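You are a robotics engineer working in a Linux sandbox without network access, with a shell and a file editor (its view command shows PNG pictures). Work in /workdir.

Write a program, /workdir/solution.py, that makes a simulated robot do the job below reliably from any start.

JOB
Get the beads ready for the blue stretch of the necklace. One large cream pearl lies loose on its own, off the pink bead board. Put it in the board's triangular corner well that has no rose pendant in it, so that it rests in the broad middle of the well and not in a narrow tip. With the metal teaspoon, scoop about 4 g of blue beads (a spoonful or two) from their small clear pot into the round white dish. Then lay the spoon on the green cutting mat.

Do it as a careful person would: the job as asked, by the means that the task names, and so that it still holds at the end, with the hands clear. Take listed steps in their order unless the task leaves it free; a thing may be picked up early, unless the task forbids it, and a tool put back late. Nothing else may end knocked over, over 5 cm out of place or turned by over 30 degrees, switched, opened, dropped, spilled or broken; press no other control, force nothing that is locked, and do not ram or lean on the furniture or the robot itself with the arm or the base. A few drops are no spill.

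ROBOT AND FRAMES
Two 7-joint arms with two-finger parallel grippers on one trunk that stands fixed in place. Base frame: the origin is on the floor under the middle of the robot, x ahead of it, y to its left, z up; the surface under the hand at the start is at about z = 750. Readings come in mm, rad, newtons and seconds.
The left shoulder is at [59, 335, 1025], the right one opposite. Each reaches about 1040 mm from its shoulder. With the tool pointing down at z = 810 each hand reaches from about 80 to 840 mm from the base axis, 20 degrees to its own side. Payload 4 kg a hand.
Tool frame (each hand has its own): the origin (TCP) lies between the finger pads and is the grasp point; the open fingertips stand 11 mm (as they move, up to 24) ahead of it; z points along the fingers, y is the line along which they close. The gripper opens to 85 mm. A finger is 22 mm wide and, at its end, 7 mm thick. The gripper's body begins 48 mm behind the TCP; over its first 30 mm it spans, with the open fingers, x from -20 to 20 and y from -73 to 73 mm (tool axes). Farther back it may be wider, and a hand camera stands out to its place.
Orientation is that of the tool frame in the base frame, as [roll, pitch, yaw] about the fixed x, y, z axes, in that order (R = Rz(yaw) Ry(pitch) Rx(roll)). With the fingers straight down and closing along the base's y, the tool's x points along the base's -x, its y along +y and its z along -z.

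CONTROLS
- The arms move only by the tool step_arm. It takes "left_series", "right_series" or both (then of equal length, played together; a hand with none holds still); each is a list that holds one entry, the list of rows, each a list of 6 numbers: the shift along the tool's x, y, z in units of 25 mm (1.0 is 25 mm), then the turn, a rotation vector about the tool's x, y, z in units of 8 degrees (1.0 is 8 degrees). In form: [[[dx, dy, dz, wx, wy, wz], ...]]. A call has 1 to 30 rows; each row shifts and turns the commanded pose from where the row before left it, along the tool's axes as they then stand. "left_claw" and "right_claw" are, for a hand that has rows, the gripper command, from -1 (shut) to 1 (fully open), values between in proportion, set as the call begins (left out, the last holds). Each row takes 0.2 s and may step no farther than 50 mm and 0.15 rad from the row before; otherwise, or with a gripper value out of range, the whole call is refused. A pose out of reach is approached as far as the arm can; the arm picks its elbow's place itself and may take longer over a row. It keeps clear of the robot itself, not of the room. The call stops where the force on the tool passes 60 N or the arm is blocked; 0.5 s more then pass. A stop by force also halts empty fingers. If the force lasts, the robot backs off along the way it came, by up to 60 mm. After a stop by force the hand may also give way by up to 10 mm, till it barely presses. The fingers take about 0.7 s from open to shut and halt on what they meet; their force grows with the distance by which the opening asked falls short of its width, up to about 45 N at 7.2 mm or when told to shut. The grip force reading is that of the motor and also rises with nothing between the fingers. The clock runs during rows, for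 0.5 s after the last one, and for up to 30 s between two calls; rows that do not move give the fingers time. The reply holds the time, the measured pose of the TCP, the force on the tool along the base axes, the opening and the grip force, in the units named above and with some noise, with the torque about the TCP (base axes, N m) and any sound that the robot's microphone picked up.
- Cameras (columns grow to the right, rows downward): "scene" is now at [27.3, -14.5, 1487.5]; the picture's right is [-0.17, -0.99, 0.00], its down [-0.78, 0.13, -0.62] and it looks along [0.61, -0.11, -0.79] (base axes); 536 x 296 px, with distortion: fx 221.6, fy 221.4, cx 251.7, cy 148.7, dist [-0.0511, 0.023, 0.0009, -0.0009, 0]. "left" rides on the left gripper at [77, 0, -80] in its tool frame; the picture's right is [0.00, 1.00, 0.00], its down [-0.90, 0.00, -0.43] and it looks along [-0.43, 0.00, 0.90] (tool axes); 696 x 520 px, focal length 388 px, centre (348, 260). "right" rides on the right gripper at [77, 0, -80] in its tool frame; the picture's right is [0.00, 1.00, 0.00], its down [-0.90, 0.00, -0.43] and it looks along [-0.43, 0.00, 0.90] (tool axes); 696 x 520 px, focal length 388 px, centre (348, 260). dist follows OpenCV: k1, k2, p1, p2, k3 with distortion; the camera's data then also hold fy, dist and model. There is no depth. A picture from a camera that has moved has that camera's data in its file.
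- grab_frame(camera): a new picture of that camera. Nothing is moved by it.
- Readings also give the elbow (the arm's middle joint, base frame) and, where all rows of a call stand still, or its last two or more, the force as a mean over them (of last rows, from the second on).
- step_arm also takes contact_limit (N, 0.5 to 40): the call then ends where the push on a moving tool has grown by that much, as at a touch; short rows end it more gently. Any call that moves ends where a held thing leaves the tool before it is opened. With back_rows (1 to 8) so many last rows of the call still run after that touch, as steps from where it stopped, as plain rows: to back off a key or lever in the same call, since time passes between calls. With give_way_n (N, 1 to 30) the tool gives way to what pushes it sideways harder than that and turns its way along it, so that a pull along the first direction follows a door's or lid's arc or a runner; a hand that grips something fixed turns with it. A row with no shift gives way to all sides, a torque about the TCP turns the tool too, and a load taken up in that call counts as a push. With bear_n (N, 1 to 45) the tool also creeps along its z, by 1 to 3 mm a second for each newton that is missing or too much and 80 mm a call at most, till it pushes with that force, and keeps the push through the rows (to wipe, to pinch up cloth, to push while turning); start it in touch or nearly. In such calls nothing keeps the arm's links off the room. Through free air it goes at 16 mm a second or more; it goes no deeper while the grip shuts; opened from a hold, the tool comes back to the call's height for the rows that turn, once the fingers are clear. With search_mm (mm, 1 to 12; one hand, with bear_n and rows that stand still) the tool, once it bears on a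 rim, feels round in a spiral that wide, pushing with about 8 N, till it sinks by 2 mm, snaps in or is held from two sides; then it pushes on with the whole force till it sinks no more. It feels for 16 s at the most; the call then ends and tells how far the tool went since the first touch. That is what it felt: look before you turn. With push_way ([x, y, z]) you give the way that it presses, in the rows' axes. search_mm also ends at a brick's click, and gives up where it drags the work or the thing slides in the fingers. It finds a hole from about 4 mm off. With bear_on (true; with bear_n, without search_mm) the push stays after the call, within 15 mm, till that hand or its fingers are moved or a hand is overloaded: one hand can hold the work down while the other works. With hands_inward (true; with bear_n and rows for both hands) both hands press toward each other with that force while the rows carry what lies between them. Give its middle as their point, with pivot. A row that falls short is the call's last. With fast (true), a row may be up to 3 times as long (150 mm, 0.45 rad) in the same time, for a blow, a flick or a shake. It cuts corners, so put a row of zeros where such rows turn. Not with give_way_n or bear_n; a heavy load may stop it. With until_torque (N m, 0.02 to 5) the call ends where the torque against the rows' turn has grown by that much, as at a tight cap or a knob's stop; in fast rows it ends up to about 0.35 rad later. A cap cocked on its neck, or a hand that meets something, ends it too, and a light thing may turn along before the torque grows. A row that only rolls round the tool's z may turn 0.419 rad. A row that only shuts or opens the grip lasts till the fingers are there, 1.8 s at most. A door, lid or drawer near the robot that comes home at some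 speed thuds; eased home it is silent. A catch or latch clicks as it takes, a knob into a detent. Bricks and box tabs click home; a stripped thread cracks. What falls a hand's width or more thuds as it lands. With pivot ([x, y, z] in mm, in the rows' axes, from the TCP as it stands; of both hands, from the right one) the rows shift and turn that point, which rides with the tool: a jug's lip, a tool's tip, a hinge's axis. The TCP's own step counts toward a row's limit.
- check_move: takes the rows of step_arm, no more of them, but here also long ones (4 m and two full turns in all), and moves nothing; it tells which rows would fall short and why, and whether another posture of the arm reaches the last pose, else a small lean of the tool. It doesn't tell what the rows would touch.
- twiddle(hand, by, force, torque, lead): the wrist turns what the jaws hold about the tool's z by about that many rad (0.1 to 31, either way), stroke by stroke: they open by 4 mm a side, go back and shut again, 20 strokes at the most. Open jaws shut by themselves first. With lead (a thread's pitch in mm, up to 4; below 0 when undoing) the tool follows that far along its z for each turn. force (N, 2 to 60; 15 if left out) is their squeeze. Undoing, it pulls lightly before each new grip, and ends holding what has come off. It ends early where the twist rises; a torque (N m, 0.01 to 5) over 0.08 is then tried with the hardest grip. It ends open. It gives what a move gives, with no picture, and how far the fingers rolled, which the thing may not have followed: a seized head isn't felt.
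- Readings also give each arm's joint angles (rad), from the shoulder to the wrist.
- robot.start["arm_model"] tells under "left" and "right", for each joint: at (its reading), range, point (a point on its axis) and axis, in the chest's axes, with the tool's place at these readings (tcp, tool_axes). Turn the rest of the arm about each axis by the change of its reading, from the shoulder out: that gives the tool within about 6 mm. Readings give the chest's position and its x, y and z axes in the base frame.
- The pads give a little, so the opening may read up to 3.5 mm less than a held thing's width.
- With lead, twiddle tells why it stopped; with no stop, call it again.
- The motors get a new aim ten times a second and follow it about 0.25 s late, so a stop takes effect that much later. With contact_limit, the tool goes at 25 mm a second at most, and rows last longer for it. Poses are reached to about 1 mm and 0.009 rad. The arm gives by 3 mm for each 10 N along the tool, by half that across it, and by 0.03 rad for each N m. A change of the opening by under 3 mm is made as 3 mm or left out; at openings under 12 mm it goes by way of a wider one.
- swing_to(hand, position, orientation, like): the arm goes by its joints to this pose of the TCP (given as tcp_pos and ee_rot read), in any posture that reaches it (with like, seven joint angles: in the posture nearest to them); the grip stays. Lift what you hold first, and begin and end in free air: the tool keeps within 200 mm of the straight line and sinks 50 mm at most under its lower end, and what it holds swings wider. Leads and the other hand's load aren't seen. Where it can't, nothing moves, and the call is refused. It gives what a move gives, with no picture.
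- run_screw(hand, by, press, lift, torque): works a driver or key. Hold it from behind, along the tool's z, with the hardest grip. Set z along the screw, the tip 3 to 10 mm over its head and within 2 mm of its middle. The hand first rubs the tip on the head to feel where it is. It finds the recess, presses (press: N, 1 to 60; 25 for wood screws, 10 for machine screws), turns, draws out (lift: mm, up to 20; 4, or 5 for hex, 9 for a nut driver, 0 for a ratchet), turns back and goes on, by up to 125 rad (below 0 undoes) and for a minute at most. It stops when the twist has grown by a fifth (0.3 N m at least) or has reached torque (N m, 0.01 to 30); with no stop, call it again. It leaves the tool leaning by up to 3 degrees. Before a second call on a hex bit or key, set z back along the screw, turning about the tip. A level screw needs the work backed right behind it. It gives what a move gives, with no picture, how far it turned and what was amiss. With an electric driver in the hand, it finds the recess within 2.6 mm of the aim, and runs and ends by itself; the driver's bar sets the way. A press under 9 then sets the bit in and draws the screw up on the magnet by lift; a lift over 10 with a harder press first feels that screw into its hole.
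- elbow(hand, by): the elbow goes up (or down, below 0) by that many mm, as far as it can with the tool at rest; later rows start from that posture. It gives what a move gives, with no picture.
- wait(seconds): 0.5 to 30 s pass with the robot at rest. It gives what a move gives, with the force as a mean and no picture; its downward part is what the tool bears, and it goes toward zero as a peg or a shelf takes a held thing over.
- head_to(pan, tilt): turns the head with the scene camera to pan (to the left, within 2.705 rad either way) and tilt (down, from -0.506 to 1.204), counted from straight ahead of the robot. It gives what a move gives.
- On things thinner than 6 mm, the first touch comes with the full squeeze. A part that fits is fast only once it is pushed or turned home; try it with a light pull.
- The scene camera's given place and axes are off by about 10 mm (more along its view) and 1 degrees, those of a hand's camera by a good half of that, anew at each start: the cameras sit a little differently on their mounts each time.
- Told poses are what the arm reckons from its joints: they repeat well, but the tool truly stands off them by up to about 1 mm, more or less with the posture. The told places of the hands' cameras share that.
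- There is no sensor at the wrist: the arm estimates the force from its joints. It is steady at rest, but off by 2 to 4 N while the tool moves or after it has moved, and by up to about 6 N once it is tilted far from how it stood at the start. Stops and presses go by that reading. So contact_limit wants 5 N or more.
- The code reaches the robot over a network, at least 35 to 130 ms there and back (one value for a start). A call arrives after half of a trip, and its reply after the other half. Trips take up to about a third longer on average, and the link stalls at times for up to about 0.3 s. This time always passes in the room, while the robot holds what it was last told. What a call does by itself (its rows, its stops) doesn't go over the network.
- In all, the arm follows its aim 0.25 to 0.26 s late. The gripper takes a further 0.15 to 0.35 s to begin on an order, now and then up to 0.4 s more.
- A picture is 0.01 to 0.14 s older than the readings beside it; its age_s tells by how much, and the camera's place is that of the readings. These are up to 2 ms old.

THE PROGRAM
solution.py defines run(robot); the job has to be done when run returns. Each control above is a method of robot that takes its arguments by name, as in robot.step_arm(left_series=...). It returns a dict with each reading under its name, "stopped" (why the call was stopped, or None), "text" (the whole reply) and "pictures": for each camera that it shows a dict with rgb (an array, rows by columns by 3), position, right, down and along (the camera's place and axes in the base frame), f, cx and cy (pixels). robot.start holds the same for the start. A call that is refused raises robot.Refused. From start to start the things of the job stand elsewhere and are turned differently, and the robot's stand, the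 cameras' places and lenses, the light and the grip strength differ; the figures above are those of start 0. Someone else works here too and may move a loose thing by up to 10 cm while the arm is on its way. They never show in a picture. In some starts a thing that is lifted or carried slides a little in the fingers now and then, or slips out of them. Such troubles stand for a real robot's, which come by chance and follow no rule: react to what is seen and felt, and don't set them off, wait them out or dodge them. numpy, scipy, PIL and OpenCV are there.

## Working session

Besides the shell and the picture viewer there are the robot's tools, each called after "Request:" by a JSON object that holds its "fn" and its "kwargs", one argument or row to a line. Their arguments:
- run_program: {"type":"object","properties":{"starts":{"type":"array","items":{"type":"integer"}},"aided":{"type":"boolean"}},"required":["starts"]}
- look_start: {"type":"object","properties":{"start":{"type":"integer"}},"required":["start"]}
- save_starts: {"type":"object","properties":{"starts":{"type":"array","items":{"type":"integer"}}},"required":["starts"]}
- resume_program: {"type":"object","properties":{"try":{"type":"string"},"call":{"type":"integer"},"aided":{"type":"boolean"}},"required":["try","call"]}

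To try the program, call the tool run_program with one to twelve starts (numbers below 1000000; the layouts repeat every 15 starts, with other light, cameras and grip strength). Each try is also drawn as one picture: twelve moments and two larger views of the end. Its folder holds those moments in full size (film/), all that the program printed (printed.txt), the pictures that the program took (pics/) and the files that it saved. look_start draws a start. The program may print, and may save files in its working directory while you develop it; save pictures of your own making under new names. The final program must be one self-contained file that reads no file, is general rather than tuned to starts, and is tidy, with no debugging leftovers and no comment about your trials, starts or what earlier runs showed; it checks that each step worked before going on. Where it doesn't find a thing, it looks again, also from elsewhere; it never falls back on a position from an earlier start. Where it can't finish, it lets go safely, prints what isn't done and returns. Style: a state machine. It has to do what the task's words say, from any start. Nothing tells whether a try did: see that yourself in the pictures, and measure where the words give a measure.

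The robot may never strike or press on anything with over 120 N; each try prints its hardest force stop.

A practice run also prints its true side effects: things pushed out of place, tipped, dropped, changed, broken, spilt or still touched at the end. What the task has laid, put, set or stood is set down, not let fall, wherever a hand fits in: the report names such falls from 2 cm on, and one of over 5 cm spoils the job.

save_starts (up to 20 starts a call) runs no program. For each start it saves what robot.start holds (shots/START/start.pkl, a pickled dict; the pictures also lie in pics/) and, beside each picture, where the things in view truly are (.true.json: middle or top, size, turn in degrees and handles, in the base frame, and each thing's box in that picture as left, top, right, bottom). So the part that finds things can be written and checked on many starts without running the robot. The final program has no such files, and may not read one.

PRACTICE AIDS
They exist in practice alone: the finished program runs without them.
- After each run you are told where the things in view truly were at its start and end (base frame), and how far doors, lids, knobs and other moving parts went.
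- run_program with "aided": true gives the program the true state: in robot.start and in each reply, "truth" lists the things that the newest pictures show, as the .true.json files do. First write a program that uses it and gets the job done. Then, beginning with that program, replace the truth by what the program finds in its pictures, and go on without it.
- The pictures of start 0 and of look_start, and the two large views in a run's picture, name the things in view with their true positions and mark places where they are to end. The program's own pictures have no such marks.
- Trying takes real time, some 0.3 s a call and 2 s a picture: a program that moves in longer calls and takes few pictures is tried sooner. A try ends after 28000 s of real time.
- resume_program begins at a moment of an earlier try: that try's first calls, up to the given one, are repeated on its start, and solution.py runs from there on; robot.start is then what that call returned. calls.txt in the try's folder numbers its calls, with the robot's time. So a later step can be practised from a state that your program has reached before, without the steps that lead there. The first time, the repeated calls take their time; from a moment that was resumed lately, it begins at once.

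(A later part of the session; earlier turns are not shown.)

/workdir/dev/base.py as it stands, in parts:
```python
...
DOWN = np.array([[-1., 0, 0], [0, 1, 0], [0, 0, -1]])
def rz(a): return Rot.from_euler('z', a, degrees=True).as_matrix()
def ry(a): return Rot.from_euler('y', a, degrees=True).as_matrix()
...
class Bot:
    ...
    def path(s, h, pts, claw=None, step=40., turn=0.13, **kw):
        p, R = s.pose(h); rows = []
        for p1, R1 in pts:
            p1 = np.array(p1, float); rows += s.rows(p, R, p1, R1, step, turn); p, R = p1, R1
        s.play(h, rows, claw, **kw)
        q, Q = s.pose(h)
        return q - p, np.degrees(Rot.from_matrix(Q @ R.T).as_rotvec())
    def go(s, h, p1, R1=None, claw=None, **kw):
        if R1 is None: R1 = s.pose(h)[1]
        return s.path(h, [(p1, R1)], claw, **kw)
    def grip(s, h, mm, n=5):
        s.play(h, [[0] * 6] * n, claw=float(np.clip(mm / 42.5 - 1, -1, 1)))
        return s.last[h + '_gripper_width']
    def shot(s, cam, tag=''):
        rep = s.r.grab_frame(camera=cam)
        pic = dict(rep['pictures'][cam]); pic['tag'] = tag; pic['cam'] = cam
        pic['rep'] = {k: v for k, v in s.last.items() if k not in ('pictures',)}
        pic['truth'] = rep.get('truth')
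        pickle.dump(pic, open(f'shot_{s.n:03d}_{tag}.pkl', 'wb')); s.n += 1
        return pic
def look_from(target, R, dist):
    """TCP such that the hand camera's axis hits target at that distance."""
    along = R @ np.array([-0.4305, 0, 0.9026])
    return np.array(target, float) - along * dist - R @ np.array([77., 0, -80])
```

Request:
{"fn": "run_program", "kwargs": {
  "starts": [0],
  "aided": true
}}

```text
start 0: the program ran to its end; ended at 17 s after 13 calls; force stops 0; side effects: none; picture: runs/003_start0/film.png
truly, at the start (base frame, mm): 8 mm cream pearl bead middle [600.0, -210.0, 754.0], turned -90.0 degrees; bead board corner well top [744.0, -142.0, 755.0], turned -90.0 degrees; teaspoon middle [517.0, 340.0, 757.0], turned 59.0 degrees; pot of blue beads middle [591.0, -285.0, 780.0], turned 110.0 degrees; sorting dish middle [424.0, 78.0, 766.0], turned -162.0 degrees; cutting mat middle [868.0, -50.0, 751.0], turned -90.0 degrees; rose pendant middle [730.0, 15.0, 769.0], turned -90.0 degrees; beading line spool middle [821.0, 166.0, 773.0], turned -90.0 degrees
truly, at the end (base frame, mm): 8 mm cream pearl bead middle [600.0, -210.0, 754.0], turned -90.0 degrees; bead board corner well top [744.0, -142.0, 755.0], turned -90.0 degrees; teaspoon middle [565.0, 414.0, 757.0], turned 59.0 degrees; pot of blue beads middle [591.0, -285.0, 780.0], turned 110.0 degrees; sorting dish middle [424.0, 78.0, 766.0], turned -162.0 degrees; cutting mat middle [868.0, -50.0, 751.0], turned -90.0 degrees; kitchen scale tare button middle [709.0, -896.0, 769.0], slid to -0.0 (shut 0.0, open 2.0); kitchen scale middle [800.0, -850.0, 759.0], turned -96.0 degrees; ruler middle [800.0, -580.0, 751.0], turned 2.0 degrees; pliers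 middle [728.0, -488.0, 758.0], turned -20.0 degrees; microfibre cloth middle [758.0, 483.0, 753.0], its own corners [[653.0, 581.0, 754.0], [658.0, 384.0, 753.0], [856.0, 388.0, 753.0], [852.0, 585.0, 754.0]], 100% lying open; empty bead tray middle [975.0, -696.0, 755.0], turned -28.0 degrees; beading line spool middle [821.0, 166.0, 773.0], turned -90.0 degrees; gift box middle [740.0, 650.0, 764.0], turned -84.0 degrees; empty bead tray middle [1010.0, -618.0, 755.0], turned -80.0 degrees; bangle stand middle [899.0, 268.0, 808.0], turned -90.0 degrees
truly, parts that move: 4 mm silver ring lid turns from 0 (shut) to 105 (open) degrees: -0 at the start, -0 to -0 on the way, -0 at the end; bead organiser lid turns from 0 (shut) to 110 (open) degrees: -0 at the start, -0 to -0 on the way, -0 at the end; kitchen scale tare button slides from 0 (shut) to 2 (open) mm: -0 at the start, -0 to -0 on the way, -0 at the end
754.0], 'size': [8.0, 8.0, 8.0], 'yaw': -90.0, 'tilt': 0, 'foot_top_z': [750.0, 758.0]}, {'name': 'bead board corner well', 'top': [744.0, -142.0, 755.0], 'size': [22.0, 22.0], 'yaw': -90.0}, {'name': 'teaspoon', 'centre': [565.0, 414.0, 757.0], 'size': [140.0, 29.0, 14.0], 'yaw': 59.0, 'tilt': 0, 'foot_top_z': [750.0, 764.0], 'handles': [[556.0, 397.0, 757.0]]}, {'name': 'pot of blue beads', 'centre': [591.0, -285.0, 780.0], 'size': [62.0, 60.0, 60.0], 'yaw': 110.0, 'tilt': 0, 'foot_top_z': [750.0, 810.0]}, {'name': 'sorting dish', 'centre': [424.0, 78.0, 766.0], 'size': [116.0, 113.0, 31.0], 'yaw': -162.0, 'tilt': 0, 'foot_top_z': [750.0, 781.0]}, {'name': 'cutting mat', 'centre': [868.0, -50.0, 751.0], 'size': [620.0, 450.0, 3.0], 'yaw': -90.0, 'tilt': 0, 'foot_top_z': [750.0, 753.0]}, {'name': 'kitchen scale tare button', 'centre': [709.0, -896.0, 769.0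], 'handles': [[709.0, -896.0, 771.0]], 'moves': 'slides', 'axis': [0.0, 0.0, -1.0], 'now': -0.0, 'shut_open': [0.0, 2.0]}, {'name': 'kitchen scale', 'centre': [800.0, -850.0, 759.0], 'size': [170.0, 220.0, 18.0], 'yaw': -96.0, 'tilt': 0, 'foot_top_z': [750.0, 768.0]}, {'name': 'ruler', 'centre': [800.0, -580.0, 751.0], 'size': [312.0, 34.0, 3.0], 'yaw': 2.0, 'tilt': 0, 'foot_top_z': [750.0, 753.0]}, {'name': 'pliers', 'centre': [728.0, -488.0, 758.0], 'size': [173.0, 40.0, 16.0], 'yaw': -20.0, 'tilt': 1, 'foot_top_z': [748.0, 767.0], 'handles': [[693.0, -467.0, 757.0]]}, {'name': 'microfibre cloth', 'centre': [758.0, 483.0, 753.0], 'corners': [[856.0, 388.0, 753.0], [852.0, 585.0, 754.0], [653.0, 581.0, 754.0], [658.0, 384.0, 753.0]], 'top_z': 755.0, 'own_corners': [[653.0, 581.0, 754.0], [658.0, 384.0, 753.0], [856.0, 388.0, 753.0], [852.0, 585.0, 754.0]], 'lies_open': 1.0}, {'name': 'empty bead tray', 'centre': [975.0, -696.0, 755.0], 'size': [70.0, 60.0, 10.0], 'yaw': -28.0, 'tilt': 0, 'foot_top_z': [750.0, 760.0]}, {'name': 'beading line spool', 'centre': [821.0, 166.0, 773.0], 'size': [49.0, 49.0, 40.0], 'yaw': -90.0, 'tilt': 0, 'foot_top_z': [753.0, 793.0]}, {'name': 'gift box', 'centre': [740.0, 650.0, 764.0], 'size': [90.0, 90.0, 28.0], 'yaw': -84.0, 'tilt': 0, 'foot_top_z': [750.0, 778.0]}, {'name': 'empty bead tray', 'centre': [1010.0, -618.0, 755.0], 'size': [70.0, 60.0, 10.0], 'yaw': -80.0, 'tilt': 0, 'foot_top_z': [750.0, 760.0]}, {'name': 'bangle stand', 'centre': [899.0, 268.0, 808.0], 'size': [207.0, 104.0, 116.0], 'yaw': -90.0, 'tilt': 0, 'foot_top_z': [750.0, 866.0]}], 'pictures': {}}
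```

```bash
cd /workdir && cat > dev/mont.py <<'E'
import sys,glob,pickle,cv2,numpy as np
def load(run):
    return [pickle.load(open(f,'rb')) for f in sorted(glob.glob(f'/workdir/runs/{run}*/shot_*.pkl'))]
def mont(ims,cols=2,scale=1.0,out='/tmp/a.png',labels=None):
    ims=[cv2.resize(i,None,fx=scale,fy=scale,interpolation=cv2.INTER_AREA if scale<1 else cv2.INTER_CUBIC) for i in ims]
    H=max(i.shape[0] for i in ims);W=max(i.shape[1] for i in ims)
    rows=(len(ims)+cols-1)//cols
    M=np.zeros((rows*H,cols*W,3),np.uint8)
    for k,i in enumerate(ims):
        i=np.ascontiguousarray(i[...,::-1])
        if labels: cv2.putText(i,labels[k],(4,14),0,0.45,(0,255,255),1)
        M[k//cols*H:k//cols*H+i.shape[0],k%cols*W:k%cols*W+i.shape[1]]=i
    cv2.imwrite(out,M)
if __name__=='__main__':
    S=load(sys.argv[1]); cols=int(sys.argv[2]); sc=float(sys.argv[3])
    sel=sys.argv[4] if len(sys.argv)>4 else ''
    idx=[i for i,s in enumerate(S) if any(x in s['tag'] for x in sel.split(','))]
    crop=eval(sys.argv[5]) if len(sys.argv)>5 else None
    f=(lambda a:a[crop[1]:crop[3],crop[0]:crop[2]]) if crop else (lambda a:a)
    mont([f(S[i]['rgb']) for i in idx],cols,sc,labels=[f"{i} {S[i]['tag']}" for i in idx])
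E
python3 dev/mont.py 003 2 1; head -c 1200 runs/003_start0/printed.txt; cat runs/003_start0/calls.txt; python3 - <<'E'
import sys; sys.path.insert(0,'/workdir/dev')
from mont import *
for s in load('003'):
    print(s['tag'],s['rep']['time'],[t['centre'] for t in s['truth'] if t['name']=='teaspoon'],s['rep']['left_tcp_pos'],s['rep']['left_contact_force'])
E
```

```text
(array([-0.25566122, -0.02798478, -0.77867966]), array([-0.18274316,  0.13596023, -0.02832738]))
(array([0.74433878, 0.47201522, 1.32132034]), array([ 0.00779707, -0.11188977, -0.13828373]))
(array([ 0.14433878, -0.02798478,  0.22132034]), array([ 0.24053182, -0.11846349,  0.0641829 ]))
(array([-0.47464273,  1.        ,  0.30829695]), array([0.21470248, 0.10055708, 0.14668921]))
(array([ 0.32535727, -0.7       , -0.39170305]), array([-0.25244871, -0.07161228, -0.0750224 ]))
(array([-0.17464273, -1.2       , -0.69170305]), array([-0.21387889, -0.18592038, -0.14722515]))
(array([ 0.91333864, -0.01840427, -1.08191594]), array([0.27521122, 0.27768015, 0.15415318]))
[('8 mm cream pearl bead', [600.0, -210.0, 754.0], [8.0, 8.0, 8.0]), ('bead board corner well', None, [22.0, 22.0]), ('teaspoon', [565.0, 414.0, 757.0], [140.0, 29.0, 14.0]), ('pot of blue beads', [591.0, -285.0, 780.0], [62.0, 60.0, 60.0]), ('sorting dish', [424.0, 78.0, 766.0], [116.0, 113.0, 31.0]), ('cutting mat', [868.0, -50.0, 751.0], [620.0, 450.0, 3.0]), ('kitchen scale', [800.0, -850.0, 759.0], [170.0, 220.0, 18.0]), ('ruler', [800.0, -580.0, 751.0], [312.0, 34.0, 3.0]), ('pliers', [728.0, -488.0, 758.0], [173.0, 401 2.4 s step_arm
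2 4.3 s step_arm
3 4.4 s grab_frame
4 5.8 s step_arm
5 5.9 s grab_frame
6 8.6 s step_arm
7 8.9 s grab_frame
8 10.8 s step_arm
9 11.0 s grab_frame
10 13.2 s step_arm
11 17.1 s step_arm
12 17.2 s grab_frame
13 17.3 s check_move
spoon_side 4.3 [[565.0, 414.0, 757.0]] [492.9, 355.4, 789.2] [1.1, -0.7, 0.6]
spoon_side2 5.8 [[565.0, 414.0, 757.0]] [492.3, 354.9, 898.1] [2.2, -0.1, -0.8]
pot_side0 8.6 [[565.0, 414.0, 757.0]] [491.6, 355.0, 897.5] [2.1, -0.6, -0.6]
pot_side 10.8 [[565.0, 414.0, 757.0]] [491.6, 354.9, 897.6] [2.0, -0.4, -0.8]
scale 17.1 [[565.0, 414.0, 757.0]] [491.6, 354.9, 897.5] [2.0, -0.4, -0.6]
```

View /tmp/a.png

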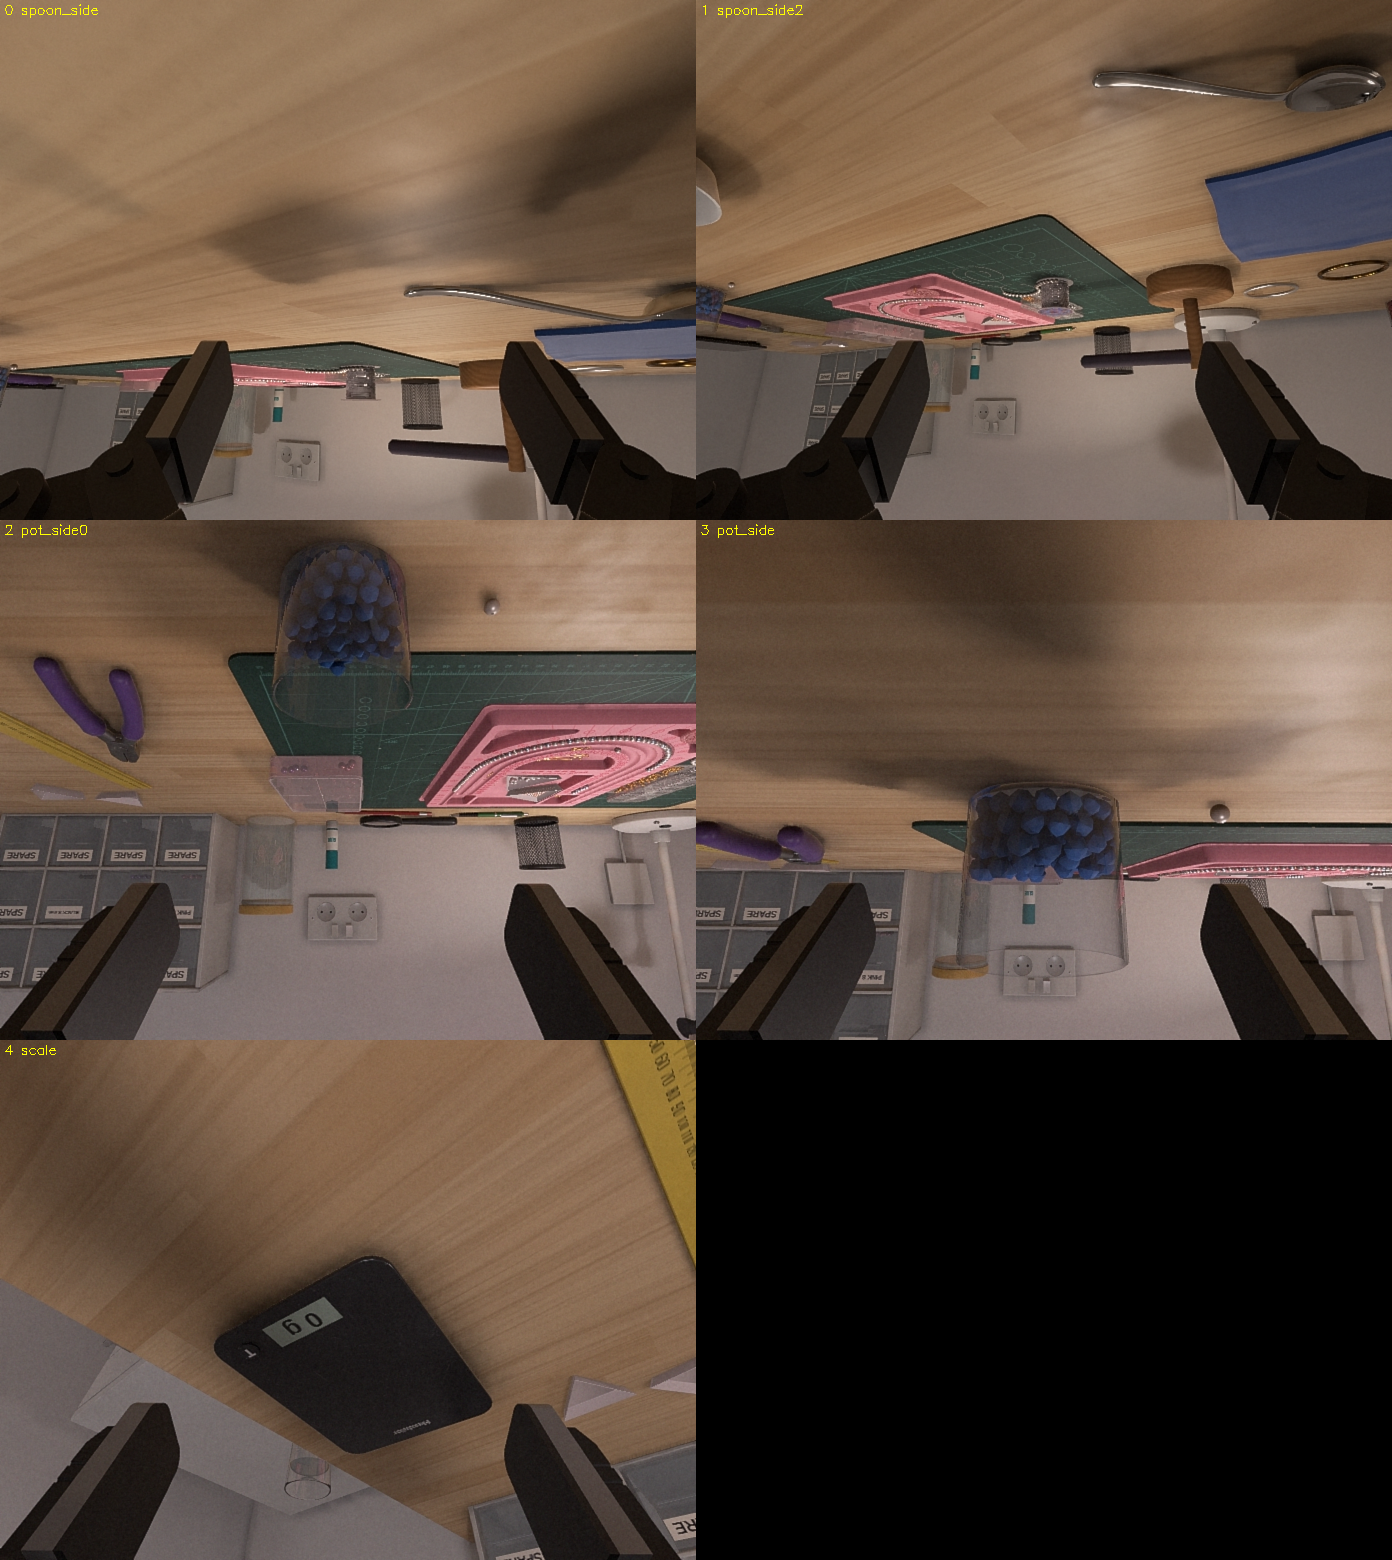

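```bash
cd /workdir && cat >> dev/base.py <<'E'

class Kin:
    def __init__(s, start, h):
        m = start['arm_model'][h]
        s.at = np.array(m['at']); s.lo, s.hi = np.array(m['range']).T
        s.pt = np.array(m['point']) + np.array(start['chest position']); s.ax = np.array(m['axis'], float)
        s.ax /= np.linalg.norm(s.ax, axis=1)[:, None]
        s.tcp = np.array(m['tcp']) + np.array(start['chest position']); s.R0 = np.array(m['tool_axes']).T
    def fk(s, q):
        R = np.eye(3); t = np.zeros(3); P = []; A = []
        Q = Rot.from_rotvec(s.ax * (q - s.at)[:, None]).as_matrix()
        for i in range(7):
            P.append(R @ s.pt[i] + t); A.append(R @ s.ax[i])
            t = t + R @ (s.pt[i] - Q[i] @ s.pt[i]); R = R @ Q[i]
        return R @ s.tcp + t, R @ s.R0, np.array(P), np.array(A)
    def ik(s, p, R, q, it=40, margin=0.08):
        q = np.array(q, float)
        for _ in range(it):
            pp, RR, P, A = s.fk(q)
            e = np.r_[(p - pp) / 300, Rot.from_matrix(R @ RR.T).as_rotvec()]
            if np.linalg.norm(e) < 1e-3: break
            J = np.vstack([np.cross(A, pp - P).T / 300, A.T])
            dq = J.T @ np.linalg.solve(J @ J.T + 2e-3 * np.eye(6), e)
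            q = np.clip(q + dq * min(1, 0.3 / np.abs(dq).max()), s.lo + margin, s.hi - margin)
        return q, np.linalg.norm(e)
def tool(yaw, pitch, cam_up=True):
    """tool z points along yaw, pitch below the horizontal; camera above or beneath"""
    R = rz(yaw) @ ry(-(90 - pitch)) @ DOWN
    return R @ rz(180) if cam_up else R
def uv(a): return np.array([np.cos(np.radians(a)), np.sin(np.radians(a)), 0])
def cam_at(c, R): return np.array(c, float) - R @ np.array([77., 0, -80])
def truth(rep): 
    return {t['name']: t for t in rep['truth']}
E
cat > dev/e3.py <<'E'
def run(robot):
    b = Bot(robot)
    def now(n):
        return truth(b.last)[n]
    # spoon side view with the left hand
    for k in range(2):
        t = now('teaspoon'); sp = np.array(t['centre']); a = t['yaw'] - 90
        R = tool(a, 38, False); c = sp - 150 * uv(a); c[2] = 880
        b.go('left', cam_at(c, R), R)
    t = now('teaspoon'); sp = np.array(t['centre']); print(t)
    c = sp - 150 * uv(a); c[2] = 779
    print(b.go('left', cam_at(c, R), R, step=15, contact_limit=8)); b.shot('left', 'spoon_side')
    c[2] = 880; b.go('left', cam_at(c, R), R)
    R = tool(a, 115.5, False)
    b.go('left', look_from(sp, R, 170), R); b.shot('left', 'spoon_top')
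    b.go('left', [450, 420, 1000], DOWN)
    # weigh the pot
    R = tool(0, 55, False)
    for k in range(2):
        pot = np.array(now('pot of blue beads')['centre']); g = pot + [0, 0, 5]
        b.go('right', g + [0, 0, 110], R)
    pot = np.array(now('pot of blue beads')['centre']); g = pot + [0, 0, 5]
    print(b.go('right', g, R, step=15)); b.shot('right', 'pot_pre')
    for w in (66, 62, 58, 55):
        print(w, b.grip('right', w), b.last['right_gripper_force'])
    b.go('right', g + [0, 0, 100], R, step=15); b.shot('right', 'pot_held')
    R2 = tool(-35, 55, False); sc = np.array([710., -800, 768 + 35])
    def weigh(tag):
        print(b.path('right', [([450, -400, 900], tool(-20, 55, False)), (sc + [0, 0, 90], R2)], step=30))
        print(b.go('right', sc + [0, 0, 1], R2, step=10))
        b.grip('right', 85); robot.wait(seconds=2)
        b.go('right', sc + [0, 0, 150] - 60 * uv(-35), R2, step=25); b.shot('right', tag)
        print(now('pot of blue beads'))
    weigh('weigh_full')
    b.go('right', sc + [0, 0, 1], R2, step=15); b.grip('right', 55)
    b.go('right', sc + [0, 0, 100], R2, step=15)
    d = np.array(now('sorting dish')['centre'])
    # pour sideways into the dish
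    R3 = tool(30, 55, False); ax = uv(30); side = np.cross([0, 0, 1], ax)
    lip = d + [0, 0, 35] - 10 * side
    off = -(30 * side + np.array([0, 0, 25.]))
    b.path('right', [([450, -400, 900], tool(-20, 55, False)), (lip + off + [0, 0, 70], R3)], step=30)
    pts = []
    for ang in range(0, 101, 5):
        Q = Rot.from_rotvec(-ax * np.radians(ang)).as_matrix()
        pts.append((lip + Q @ off + [0, 0, 70 * max(0, 1 - ang / 70)], Q @ R3))
    print(b.path('right', pts, turn=0.05)); robot.wait(seconds=1); b.shot('right', 'poured')
    b.path('right', pts[::-1]); 
    weigh('weigh_rest')
    R = tool(0, 115.5, False)
    b.go('left', look_from(d, R, 170), R); b.shot('left', 'dish')
    print(b.last['truth'])
E
cat dev/base.py dev/e3.py > solution.py; python3 - <<'E'
import sys; sys.path.insert(0,'/workdir/dev')
from base import *
st=pickle.load(open('/workdir/shots/2/start.pkl','rb'))
k=Kin(st,'right'); q=np.array(st['right_joint angles'])
print(k.fk(q)[:2])
for p,R in [([470,74,785],tool(0,55,False)),([450,-400,900],tool(-20,55,False)),([710,-800,803],tool(-35,55,False)),([710,-800,900],tool(-35,55,False)),([345,100,850],tool(30,55,False)),([345,100,850],Rot.from_rotvec(-uv(30)*1.7).as_matrix()@tool(30,55,False))]:
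    q,e=k.ik(np.array(p),R,q); print(q.round(2),e)
E
```

```text
(array([ 519.31562259, -159.90958228, 1035.27545704]), array([[-9.99999785e-01, -3.95101690e-04, -5.68959558e-04],
       [-3.95415736e-04,  9.99999798e-01,  5.16811727e-04],
       [ 5.68745234e-04,  5.17016559e-04, -9.99999730e-01]]))
[1.05 0.82 0.   1.79 1.25 0.55 0.98] 2.0908701174082958e-05
[0.23 0.2  0.32 2.45 2.51 0.17 0.37] 0.09586442171598508
[-0.6   1.05  0.07  1.12  2.97 -0.36  0.15] 0.0002365326585316085
[-0.59  0.92  0.1   1.06  2.97 -0.56  0.13] 0.0007363799290932313
[ 1.13  0.56 -0.1   2.11  1.64  0.42  0.93] 0.0009916977498008433
[1.61 1.4  0.09 1.27 1.18 1.8  2.12] 8.098232315507222e-05
```

```bash
cd /workdir && sed -i 's/\[450, -400, 900\]/[580, -400, 900]/g' dev/e3.py && cat dev/base.py dev/e3.py > solution.py
```

```text
(no output)
```

Request:
{"fn": "run_program", "kwargs": {
  "starts": [2],
  "aided": true
}}

```text
start 2: the program ran to its end; ended at 93 s after 44 calls; force stops 0; side effects: blue bead pot was pushed out of place; picture: runs/004_start2/film.png
truly, at the start (base frame, mm): 8 mm cream pearl bead middle [500.0, -160.0, 754.0], turned -90.0 degrees; bead board corner well top [644.0, -92.0, 755.0], turned -90.0 degrees; teaspoon middle [481.0, 440.0, 757.0], turned 57.0 degrees; pot of blue beads middle [470.0, 74.0, 780.0], turned 87.0 degrees; sorting dish middle [345.0, 124.0, 766.0], turned -16.0 degrees; cutting mat middle [768.0, 0.0, 751.0], turned -90.0 degrees; beading line spool middle [721.0, 216.0, 773.0], turned -90.0 degrees; 8 mm pink pearl bead middle [747.0, -235.0, 758.0], turned -122.0 degrees; rose pendant middle [630.0, 65.0, 769.0], turned -90.0 degrees; gold eye pin middle [716.0, -6.0, 756.0], turned -90.0 degrees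; 8 mm purple pearl bead middle [750.0, -284.0, 758.0], turned -86.0 degrees; 8 mm purple pearl bead middle [747.0, -293.0, 758.0], turned -171.0 degrees; bead design board middle [766.0, -7.0, 759.0], turned -90.0 degrees; 10 mm pink pearl bead middle [787.0, -253.0, 759.0], turned -88.0 degrees; 10 mm pink pearl bead middle [792.0, -238.0, 759.0], turned -43.0 degrees; 10 mm pink pearl bead middle [799.0, -230.0, 759.0], turned -167.0 degrees
truly, at the end (base frame, mm): bead board corner well top [644.0, -92.0, 755.0], turned -90.0 degrees; teaspoon middle [481.0, 440.0, 757.0], turned 57.0 degrees; pot of blue beads middle [708.0, -799.0, 798.0], turned 42.0 degrees; sorting dish middle [394.0, 60.0, 766.0], turned -8.0 degrees; cutting mat middle [768.0, 0.0, 751.0], turned -90.0 degrees; kitchen scale middle [700.0, -800.0, 759.0], turned -96.0 degrees; kitchen scale tare button middle [609.0, -846.0, 769.0], slid to -0.0 (shut 0.0, open 2.0); rose pendant middle [630.0, 65.0, 769.0], turned -90.0 degrees; empty bead tray middle [875.0, -646.0, 755.0], turned -28.0 degrees; ruler middle [700.0, -530.0, 751.0], turned 2.0 degrees; pliers middle [628.0, -438.0, 758.0], turned -20.0 degrees; bead design board middle [766.0, -7.0, 759.0], turned -90.0 degrees; 8 mm black pearl bead middle [1086.0, -741.0, 863.0], turned -123.0 degrees; 8 mm black pearl bead middle [1086.0, -716.0, 863.0], turned -144.0 degrees
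truly, parts that move: 4 mm silver ring lid turns from 0 (shut) to 105 (open) degrees: -0 at the start, -0 to -0 on the way, -0 at the end; 5 mm silver ring lid turns from 0 (shut) to 105 (open) degrees: -0 at the start, -0 to -0 on the way, -0 at the end; 4 mm gold ring lid turns from 0 (shut) to 105 (open) degrees: -0 at the start, -0 to -0 on the way, -0 at the end; 5 mm gold ring lid turns from 0 (shut) to 105 (open) degrees: -0 at the start, -0 to -0 on the way, -0 at the end; middle third bead cabinet drawer slides from 0 (shut) to 125 (open) mm: 0 at the start, 0 to 0 on the way, 0 at the end; bottom third bead cabinet drawer slides from 0 (shut) to 125 (open) mm: 0 at the start, 0 to 0 on the way, 0 at the end; bottom right bead cabinet drawer slides from 0 (shut) to 125 (open) mm: 0 at the start, 0 to 0 on the way, 0 at the end; kitchen scale tare button slides from 0 (shut) to 2 (open) mm: -0 at the start, -0 to -0 on the way, -0 at the end
entre': [708.0, -799.0, 798.0], 'size': [62.0, 60.0, 60.0], 'yaw': 42.0, 'tilt': 0, 'foot_top_z': [768.0, 828.0]}
[{'name': 'bead board corner well', 'top': [644.0, -92.0, 755.0], 'size': [22.0, 22.0], 'yaw': -90.0}, {'name': 'teaspoon', 'centre': [481.0, 440.0, 757.0], 'size': [140.0, 29.0, 14.0], 'yaw': 57.0, 'tilt': 0, 'foot_top_z': [750.0, 764.0], 'handles': [[471.0, 424.0, 757.0]]}, {'name': 'pot of blue beads', 'centre': [708.0, -799.0, 798.0], 'size': [62.0, 60.0, 60.0], 'yaw': 42.0, 'tilt': 0, 'foot_top_z': [768.0, 828.0]}, {'name': 'sorting dish', 'centre': [394.0, 60.0, 766.0], 'size': [116.0, 113.0, 31.0], 'yaw': -8.0, 'tilt': 0, 'foot_top_z': [750.0, 781.0]}, {'name': 'cutting mat', 'centre': [768.0, 0.0, 751.0], 'size': [620.0, 450.0, 3.0], 'yaw': -90.0, 'tilt': 0, 'foot_top_z': [750.0, 753.0]}, {'name': 'kitchen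 scale', 'centre': [700.0, -800.0, 759.0], 'size': [170.0, 220.0, 18.0], 'yaw': -96.0, 'tilt': 0, 'foot_top_z': [750.0, 768.0]}, {'name': 'kitchen scale tare button', 'centre': [609.0, -846.0, 769.0], 'handles': [[609.0, -846.0, 771.0]], 'moves': 'slides', 'axis': [0.0, 0.0, -1.0], 'now': -0.0, 'shut_open': [0.0, 2.0]}, {'name': 'rose pendant', 'centre': [630.0, 65.0, 769.0], 'size': [44.0, 47.0, 7.0], 'yaw': -90.0, 'tilt': 0, 'foot_top_z': [766.0, 773.0]}, {'name': 'empty bead tray', 'centre': [875.0, -646.0, 755.0], 'size': [70.0, 60.0, 10.0], 'yaw': -28.0, 'tilt': 0, 'foot_top_z': [750.0, 760.0]}, {'name': 'ruler', 'centre': [700.0, -530.0, 751.0], 'size': [312.0, 34.0, 3.0], 'yaw': 2.0, 'tilt': 0, 'foot_top_z': [750.0, 753.0]}, {'name': 'beading line spool', 'centre': [721.0, 216.0, 773.0], 'size': [49.0, 49.0, 40.0], 'yaw': -90.0, 'tilt': 0, 'foot_top_z': [753.0, 793.0]}, {'name': 'empty bead tray', 'centre': [910.0, -568.0, 755.0], 'size': [70.0, 60.0, 10.0], 'yaw': -80.0, 'tilt': 0, 'foot_top_z': [750.0, 760.0]}, {'name': 'pliers', 'centre': [628.0, -438.0, 758.0], 'size': [173.0, 40.0, 16.0], 'yaw': -20.0, 'tilt': 1, 'foot_top_z': [748.0, 767.0], 'handles': [[593.0, -417.0, 757.0]]}, {'name': 'bead design board', 'centre': [766.0, -7.0, 759.0], 'size': [239.0, 322.0, 13.0], 'yaw': -90.0, 'tilt': 0, 'foot_top_z': [753.0, 766.0]}, {'name': '8 mm black pearl bead', 'centre': [1086.0, -741.0, 863.0], 'size': [8.0, 8.0, 8.0], 'yaw': -123.0, 'tilt': 81, 'foot_top_z': [857.0, 869.0]}, {'name': '8 mm black pearl bead', 'centre': [1086.0, -716.0, 863.0], 'size': [8.0, 8.0, 8.0], 'yaw': -144.0, 'tilt': 90, 'foot_top_z': [857.0, 869.0]}]
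```

```bash
cd /workdir && python3 dev/mont.py 004 2 1; cut -c1-250 runs/004_start2/printed.txt | head -30; python3 - <<'E'
import sys; sys.path.insert(0,'/workdir/dev')
from mont import *
for s in load('004'):
    print(s['tag'],s['rep']['time'],[(t['centre'],t['yaw']) for t in s['truth'] if t['name']=='sorting dish'])
E
```

```text
{'name': 'teaspoon', 'centre': [481.0, 440.0, 757.0], 'size': [140.0, 29.0, 14.0], 'yaw': 57.0, 'tilt': 0, 'foot_top_z': [750.0, 764.0], 'handles': [[471.0, 424.0, 757.0]]}
(array([-0.12789017, -4.94222001, 95.27609   ]), array([0.46267851, 1.23782774, 0.94165179]))
(array([-0.9,  0.1,  0.4]), array([-0.16902168,  0.22132703, -0.02648903]))
66 66.0 0.1
62 61.9 0.1
58 60.7 18.0
55 60.7 18.0
(array([-0.4, -0.1,  3. ]), array([-0.2395724 , -0.47126081, -0.04629168]))
(array([-1.5, -0.4, -0.5]), array([ 0.03284497,  0.17739896, -0.03661513]))
{'name': 'pot of blue beads', 'centre': [709.0, -801.0, 798.0], 'size': [62.0, 60.0, 60.0], 'yaw': 48.0, 'tilt': 0, 'foot_top_z': [768.0, 828.0]}
(array([1.39462575, 2.87045534, 9.01456297]), array([ 1.48560533,  0.21733219, -0.28635636]))
(array([ 0.8,  0.5, 17.2]), array([-1.55424899, -0.39776166, -0.05053014]))
(array([ 0.5,  0. , -0.3]), array([ 0.1774617 , -0.20390759,  0.0849697 ]))
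{'name': 'pot of blue beads', 'centre': [708.0, -799.0, 798.0], 'size': [62.0, 60.0, 60.0], 'yaw': 42.0, 'tilt': 0, 'foot_top_z': [768.0, 828.0]}
[{'name': 'bead board corner well', 'top': [644.0, -92.0, 755.0], 'size': [22.0, 22.0], 'yaw': -90.0}, {'name': 'teaspoon', 'centre': [481.0, 440.0, 757.0], 'size': [140.0, 29.0, 14.0], 'yaw': 57.0, 'tilt': 0, 'foot_top_z': [750.0, 764.0], 'handles':
spoon_side 6.0 [([345.0, 124.0, 766.0], -16.0)]
spoon_top 9.6 [([345.0, 124.0, 766.0], -16.0)]
pot_pre 17.1 [([345.0, 124.0, 766.0], -16.0)]
pot_held 26.2 [([345.0, 124.0, 766.0], -16.0)]
weigh_full 44.7 [([345.0, 124.0, 766.0], -16.0)]
poured 69.0 [([356.0, 118.0, 782.0], -7.0)]
weigh_rest 90.2 [([394.0, 60.0, 766.0], -8.0)]
dish 93.4 [([394.0, 60.0, 766.0], -8.0)]
```

View /tmp/a.png

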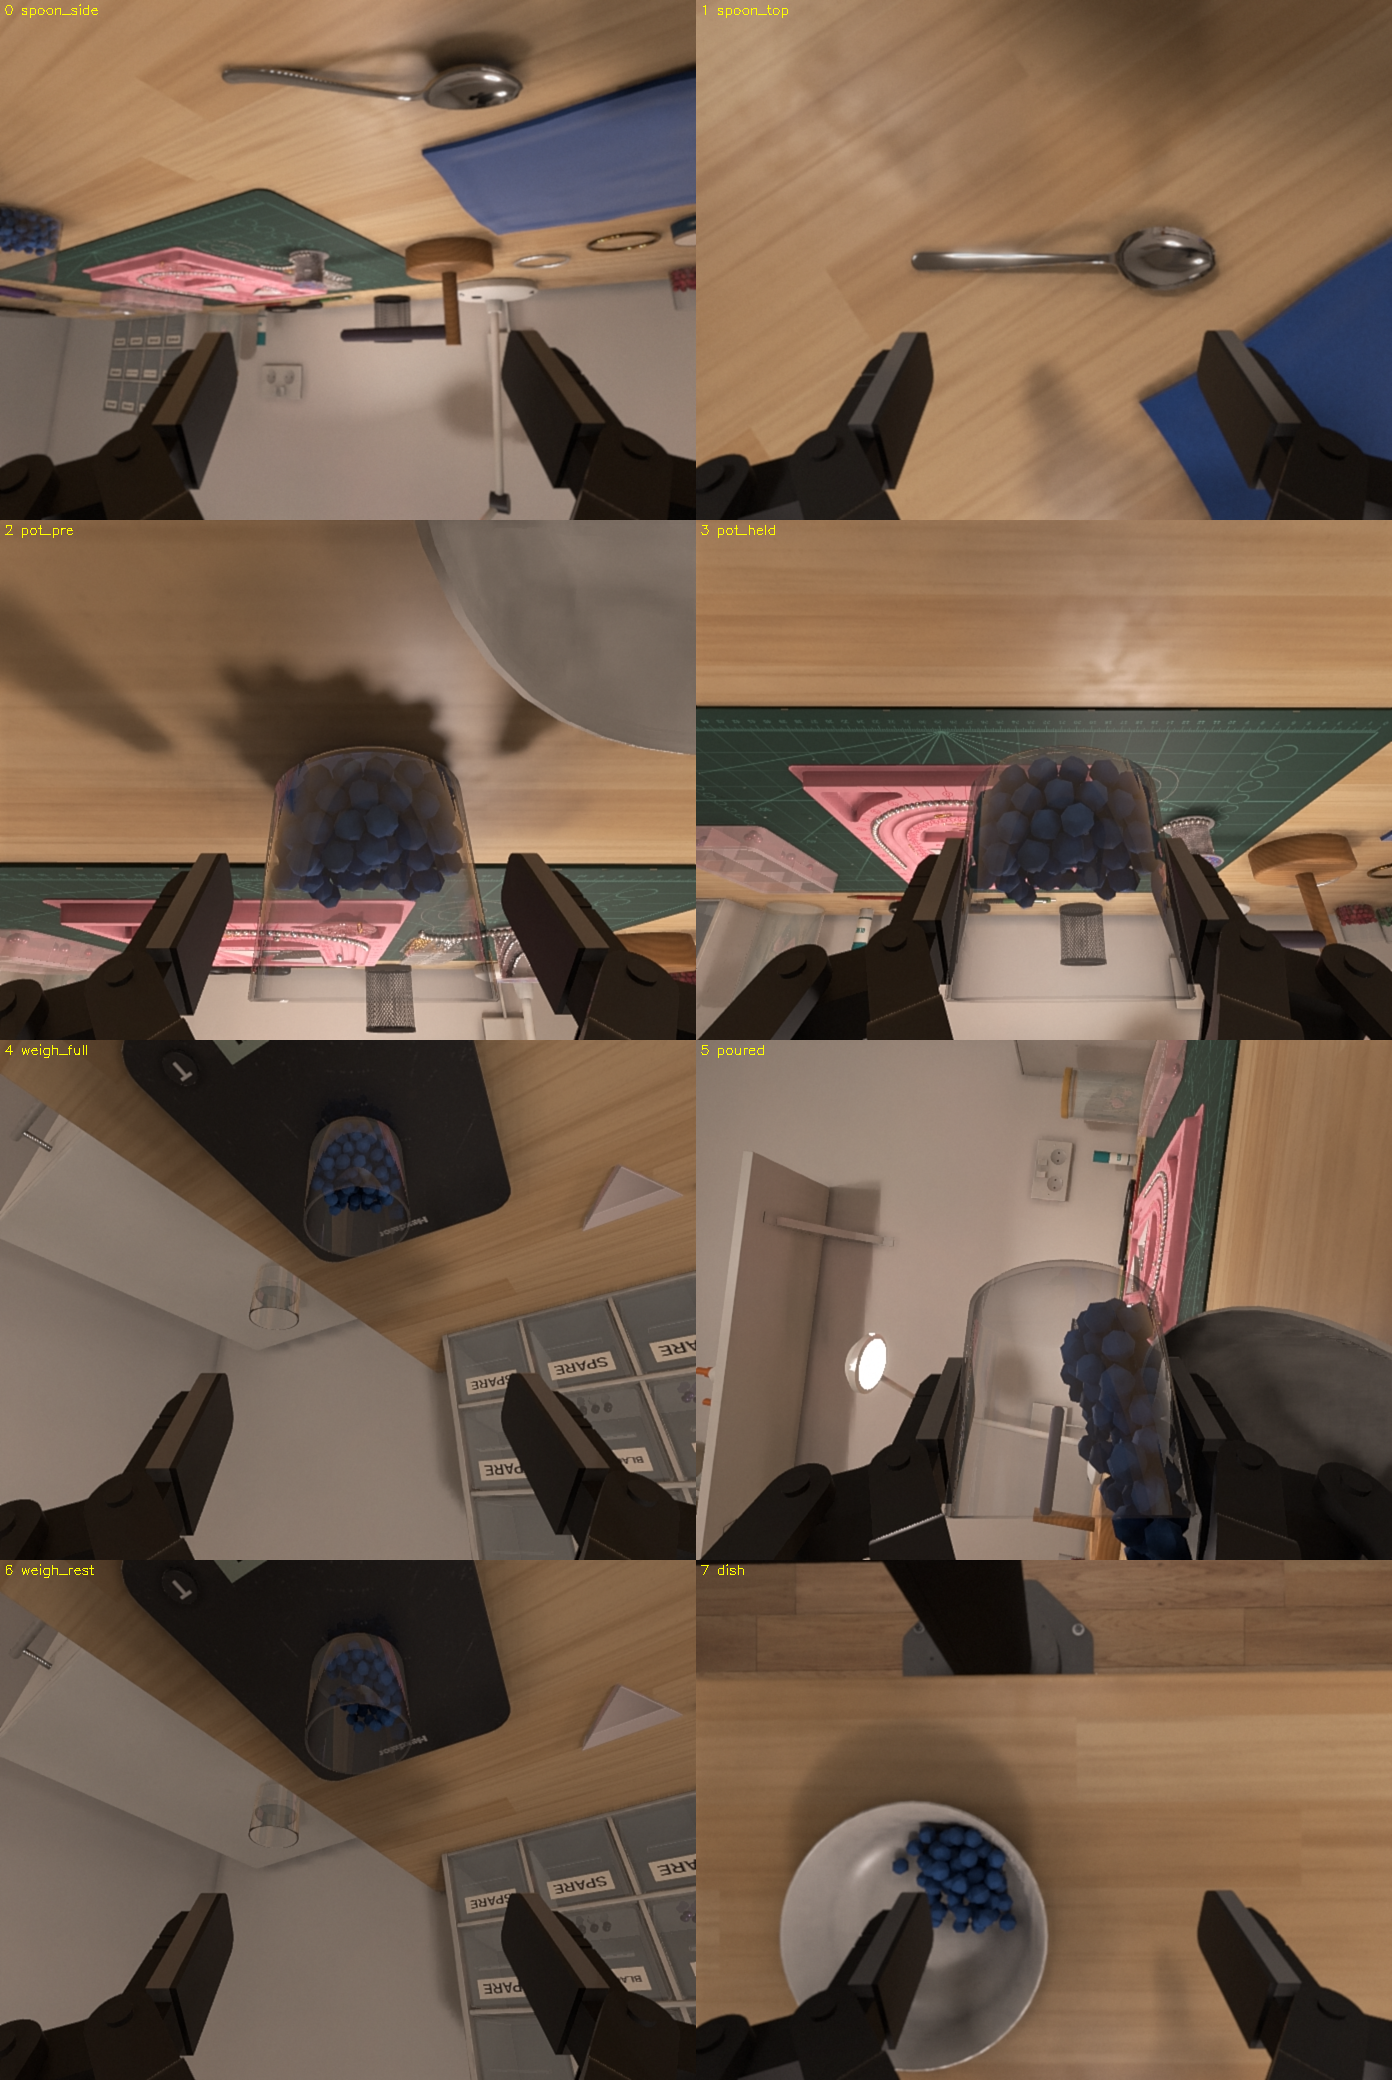

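```bash
cd /workdir && cat runs/004_start2/calls.txt | tr '\n' ';'; cat > dev/e4.py <<'E'
def run(robot):
    b = Bot(robot)
    R = tool(-35, 80, False)
    print(b.go('right', look_from([640,-800,768], R, 250), R)); b.shot('right', 'display')
    if robot.start['time'] > 80:
        d = np.array(truth(robot.start)['sorting dish']['centre'])
        for a,p in ((0,115.5),(0,90),(60,90),(-60,90)):
            R = tool(a, p, False)
            b.go('left', look_from(d-[25,-15,10], R, 165), R); b.shot('left', 'dish')
E
cat dev/base.py dev/e4.py > solution.py
```

```text
1 4.0 s step_arm;2 4.8 s step_arm;3 6.0 s step_arm;4 6.0 s grab_frame;5 6.8 s step_arm;6 9.6 s step_arm;7 9.6 s grab_frame;8 12.2 s step_arm;9 14.2 s step_arm;10 15.0 s step_arm;11 17.1 s step_arm;12 17.2 s grab_frame;13 19.4 s step_arm;14 21.1 s step_arm;15 22.7 s step_arm;16 24.2 s step_arm;17 26.2 s step_arm;18 26.3 s grab_frame;19 32.8 s step_arm;20 34.6 s step_arm;21 37.9 s step_arm;22 40.0 s step_arm;23 42.6 s wait;24 44.7 s step_arm;25 44.8 s grab_frame;26 47.5 s step_arm;27 49.9 s step_arm;28 51.9 s step_arm;29 58.4 s step_arm;30 59.7 s step_arm;31 66.2 s step_arm;32 69.0 s step_arm;33 70.5 s wait;34 70.6 s grab_frame;35 71.4 s step_arm;36 78.3 s step_arm;37 80.6 s step_arm;38 83.4 s step_arm;39 85.5 s step_arm;40 88.1 s wait;41 90.2 s step_arm;42 90.2 s grab_frame;43 93.4 s step_arm;44 93.4 s grab_frame;
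```

Request:
{"fn": "resume_program", "kwargs": {
  "try": "004_start2",
  "call": 24,
  "aided": true
}}

```text
start 2: the program ran to its end; ended at 46 s after 2 calls; force stops 0; side effects: blue bead pot was pushed out of place; picture: runs/005_start2/film.png
truly, at the start (base frame, mm): 8 mm cream pearl bead middle [500.0, -160.0, 754.0], turned -90.0 degrees; bead board corner well top [644.0, -92.0, 755.0], turned -90.0 degrees; teaspoon middle [481.0, 440.0, 757.0], turned 57.0 degrees; pot of blue beads middle [470.0, 74.0, 780.0], turned 87.0 degrees; sorting dish middle [345.0, 124.0, 766.0], turned -16.0 degrees; cutting mat middle [768.0, 0.0, 751.0], turned -90.0 degrees; beading line spool middle [721.0, 216.0, 773.0], turned -90.0 degrees; 8 mm pink pearl bead middle [747.0, -235.0, 758.0], turned -122.0 degrees; rose pendant middle [630.0, 65.0, 769.0], turned -90.0 degrees; gold eye pin middle [716.0, -6.0, 756.0], turned -90.0 degrees; 8 mm purple pearl bead middle [750.0, -284.0, 758.0], turned -86.0 degrees; 8 mm purple pearl bead middle [747.0, -293.0, 758.0], turned -171.0 degrees; bead design board middle [766.0, -7.0, 759.0], turned -90.0 degrees; 10 mm pink pearl bead middle [787.0, -253.0, 759.0], turned -88.0 degrees; 10 mm pink pearl bead middle [792.0, -238.0, 759.0], turned -43.0 degrees; 10 mm pink pearl bead middle [799.0, -230.0, 759.0], turned -167.0 degrees
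truly, at the end (base frame, mm): bead board corner well top [644.0, -92.0, 755.0], turned -90.0 degrees; teaspoon middle [481.0, 440.0, 757.0], turned 57.0 degrees; pot of blue beads middle [709.0, -801.0, 798.0], turned 48.0 degrees; sorting dish middle [345.0, 124.0, 766.0], turned -16.0 degrees; cutting mat middle [768.0, 0.0, 751.0], turned -90.0 degrees; kitchen scale tare button middle [609.0, -846.0, 769.0], slid to -0.0 (shut 0.0, open 2.0); kitchen scale middle [700.0, -800.0, 759.0], turned -96.0 degrees; ruler middle [700.0, -530.0, 751.0], turned 2.0 degrees; empty bead tray middle [875.0, -646.0, 755.0], turned -28.0 degrees; microfibre cloth middle [658.0, 533.0, 753.0], its own corners [[553.0, 631.0, 754.0], [558.0, 434.0, 753.0], [756.0, 438.0, 753.0], [752.0, 635.0, 754.0]], 100% lying open; pliers middle [628.0, -438.0, 758.0], turned -20.0 degrees; empty bead tray middle [910.0, -568.0, 755.0], turned -80.0 degrees; beading line spool middle [721.0, 216.0, 773.0], turned -90.0 degrees; gift box middle [640.0, 700.0, 764.0], turned -84.0 degrees; bangle stand middle [799.0, 318.0, 808.0], turned -90.0 degrees
truly, parts that move: 4 mm silver ring lid turns from 0 (shut) to 105 (open) degrees: -0 at the start, -0 to -0 on the way, -0 at the end; 5 mm silver ring lid turns from 0 (shut) to 105 (open) degrees: -0 at the start, -0 to -0 on the way, -0 at the end; 4 mm gold ring lid turns from 0 (shut) to 105 (open) degrees: -0 at the start, -0 to -0 on the way, -0 at the end; 5 mm gold ring lid turns from 0 (shut) to 105 (open) degrees: -0 at the start, -0 to -0 on the way, -0 at the end; middle third bead cabinet drawer slides from 0 (shut) to 125 (open) mm: 0 at the start, 0 to 0 on the way, 0 at the end; bottom right bead cabinet drawer slides from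 0 (shut) to 125 (open) mm: 0 at the start, 0 to 0 on the way, 0 at the end; bottom third bead cabinet drawer slides from 0 (shut) to 125 (open) mm: 0 at the start, 0 to 0 on the way, 0 at the end; kitchen scale tare button slides from 0 (shut) to 2 (open) mm: -0 at the start, -0 to -0 on the way, -0 at the end
(array([ 0.423287  , -0.40572797, -0.61927379]), array([ 0.07832767, -0.43757286, -0.04246761]))
```

Request:
{"fn": "resume_program", "kwargs": {
  "try": "004_start2",
  "call": 43,
  "aided": true
}}

```text
start 2: the program ran to its end; ended at 106 s after 10 calls; force stops 2, the hardest at 74 N; side effects: sorting dish was pushed out of place; picture: runs/006_start2/film.png
truly, at the start (base frame, mm): 8 mm cream pearl bead middle [500.0, -160.0, 754.0], turned -90.0 degrees; bead board corner well top [644.0, -92.0, 755.0], turned -90.0 degrees; teaspoon middle [481.0, 440.0, 757.0], turned 57.0 degrees; pot of blue beads middle [470.0, 74.0, 780.0], turned 87.0 degrees; sorting dish middle [345.0, 124.0, 766.0], turned -16.0 degrees; cutting mat middle [768.0, 0.0, 751.0], turned -90.0 degrees; beading line spool middle [721.0, 216.0, 773.0], turned -90.0 degrees; 8 mm pink pearl bead middle [747.0, -235.0, 758.0], turned -122.0 degrees; rose pendant middle [630.0, 65.0, 769.0], turned -90.0 degrees; gold eye pin middle [716.0, -6.0, 756.0], turned -90.0 degrees; 8 mm purple pearl bead middle [750.0, -284.0, 758.0], turned -86.0 degrees; 8 mm purple pearl bead middle [747.0, -293.0, 758.0], turned -171.0 degrees; bead design board middle [766.0, -7.0, 759.0], turned -90.0 degrees; 10 mm pink pearl bead middle [787.0, -253.0, 759.0], turned -88.0 degrees; 10 mm pink pearl bead middle [792.0, -238.0, 759.0], turned -43.0 degrees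; 10 mm pink pearl bead middle [799.0, -230.0, 759.0], turned -167.0 degrees
truly, at the end (base frame, mm): bead board corner well top [644.0, -92.0, 755.0], turned -90.0 degrees; teaspoon middle [481.0, 440.0, 757.0], turned 57.0 degrees; pot of blue beads middle [459.0, 82.0, 780.0], turned 102.0 degrees; sorting dish middle [370.0, 174.0, 766.0], turned 10.0 degrees; cutting mat middle [768.0, 0.0, 751.0], turned -90.0 degrees; kitchen scale tare button middle [609.0, -846.0, 769.0], slid to -0.0 (shut 0.0, open 2.0); kitchen scale middle [700.0, -800.0, 759.0], turned -96.0 degrees; ruler middle [700.0, -530.0, 751.0], turned 2.0 degrees; rose pendant middle [630.0, 65.0, 769.0], turned -90.0 degrees; empty bead tray middle [875.0, -646.0, 755.0], turned -28.0 degrees; pliers middle [628.0, -438.0, 758.0], turned -20.0 degrees; beading line spool middle [721.0, 216.0, 773.0], turned -90.0 degrees
truly, parts that move: bottom right bead cabinet drawer slides from 0 (shut) to 125 (open) mm: 0 at the start, 0 to 0 on the way, 0 at the end; bottom third bead cabinet drawer slides from 0 (shut) to 125 (open) mm: 0 at the start, 0 to 0 on the way, 0 at the end; middle right bead cabinet drawer slides from 0 (shut) to 125 (open) mm: 0 at the start, 0 to 0 on the way, 0 at the end; middle third bead cabinet drawer slides from 0 (shut) to 125 (open) mm: 0 at the start, 0 to 0 on the way, 0 at the end; kitchen scale tare button slides from 0 (shut) to 2 (open) mm: -0 at the start, -0 to -0 on the way, -0 at the end
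(array([-2.476713  , -0.60572797,  1.48072621]), array([-0.0504647 ,  0.28204145,  0.15211861]))
```

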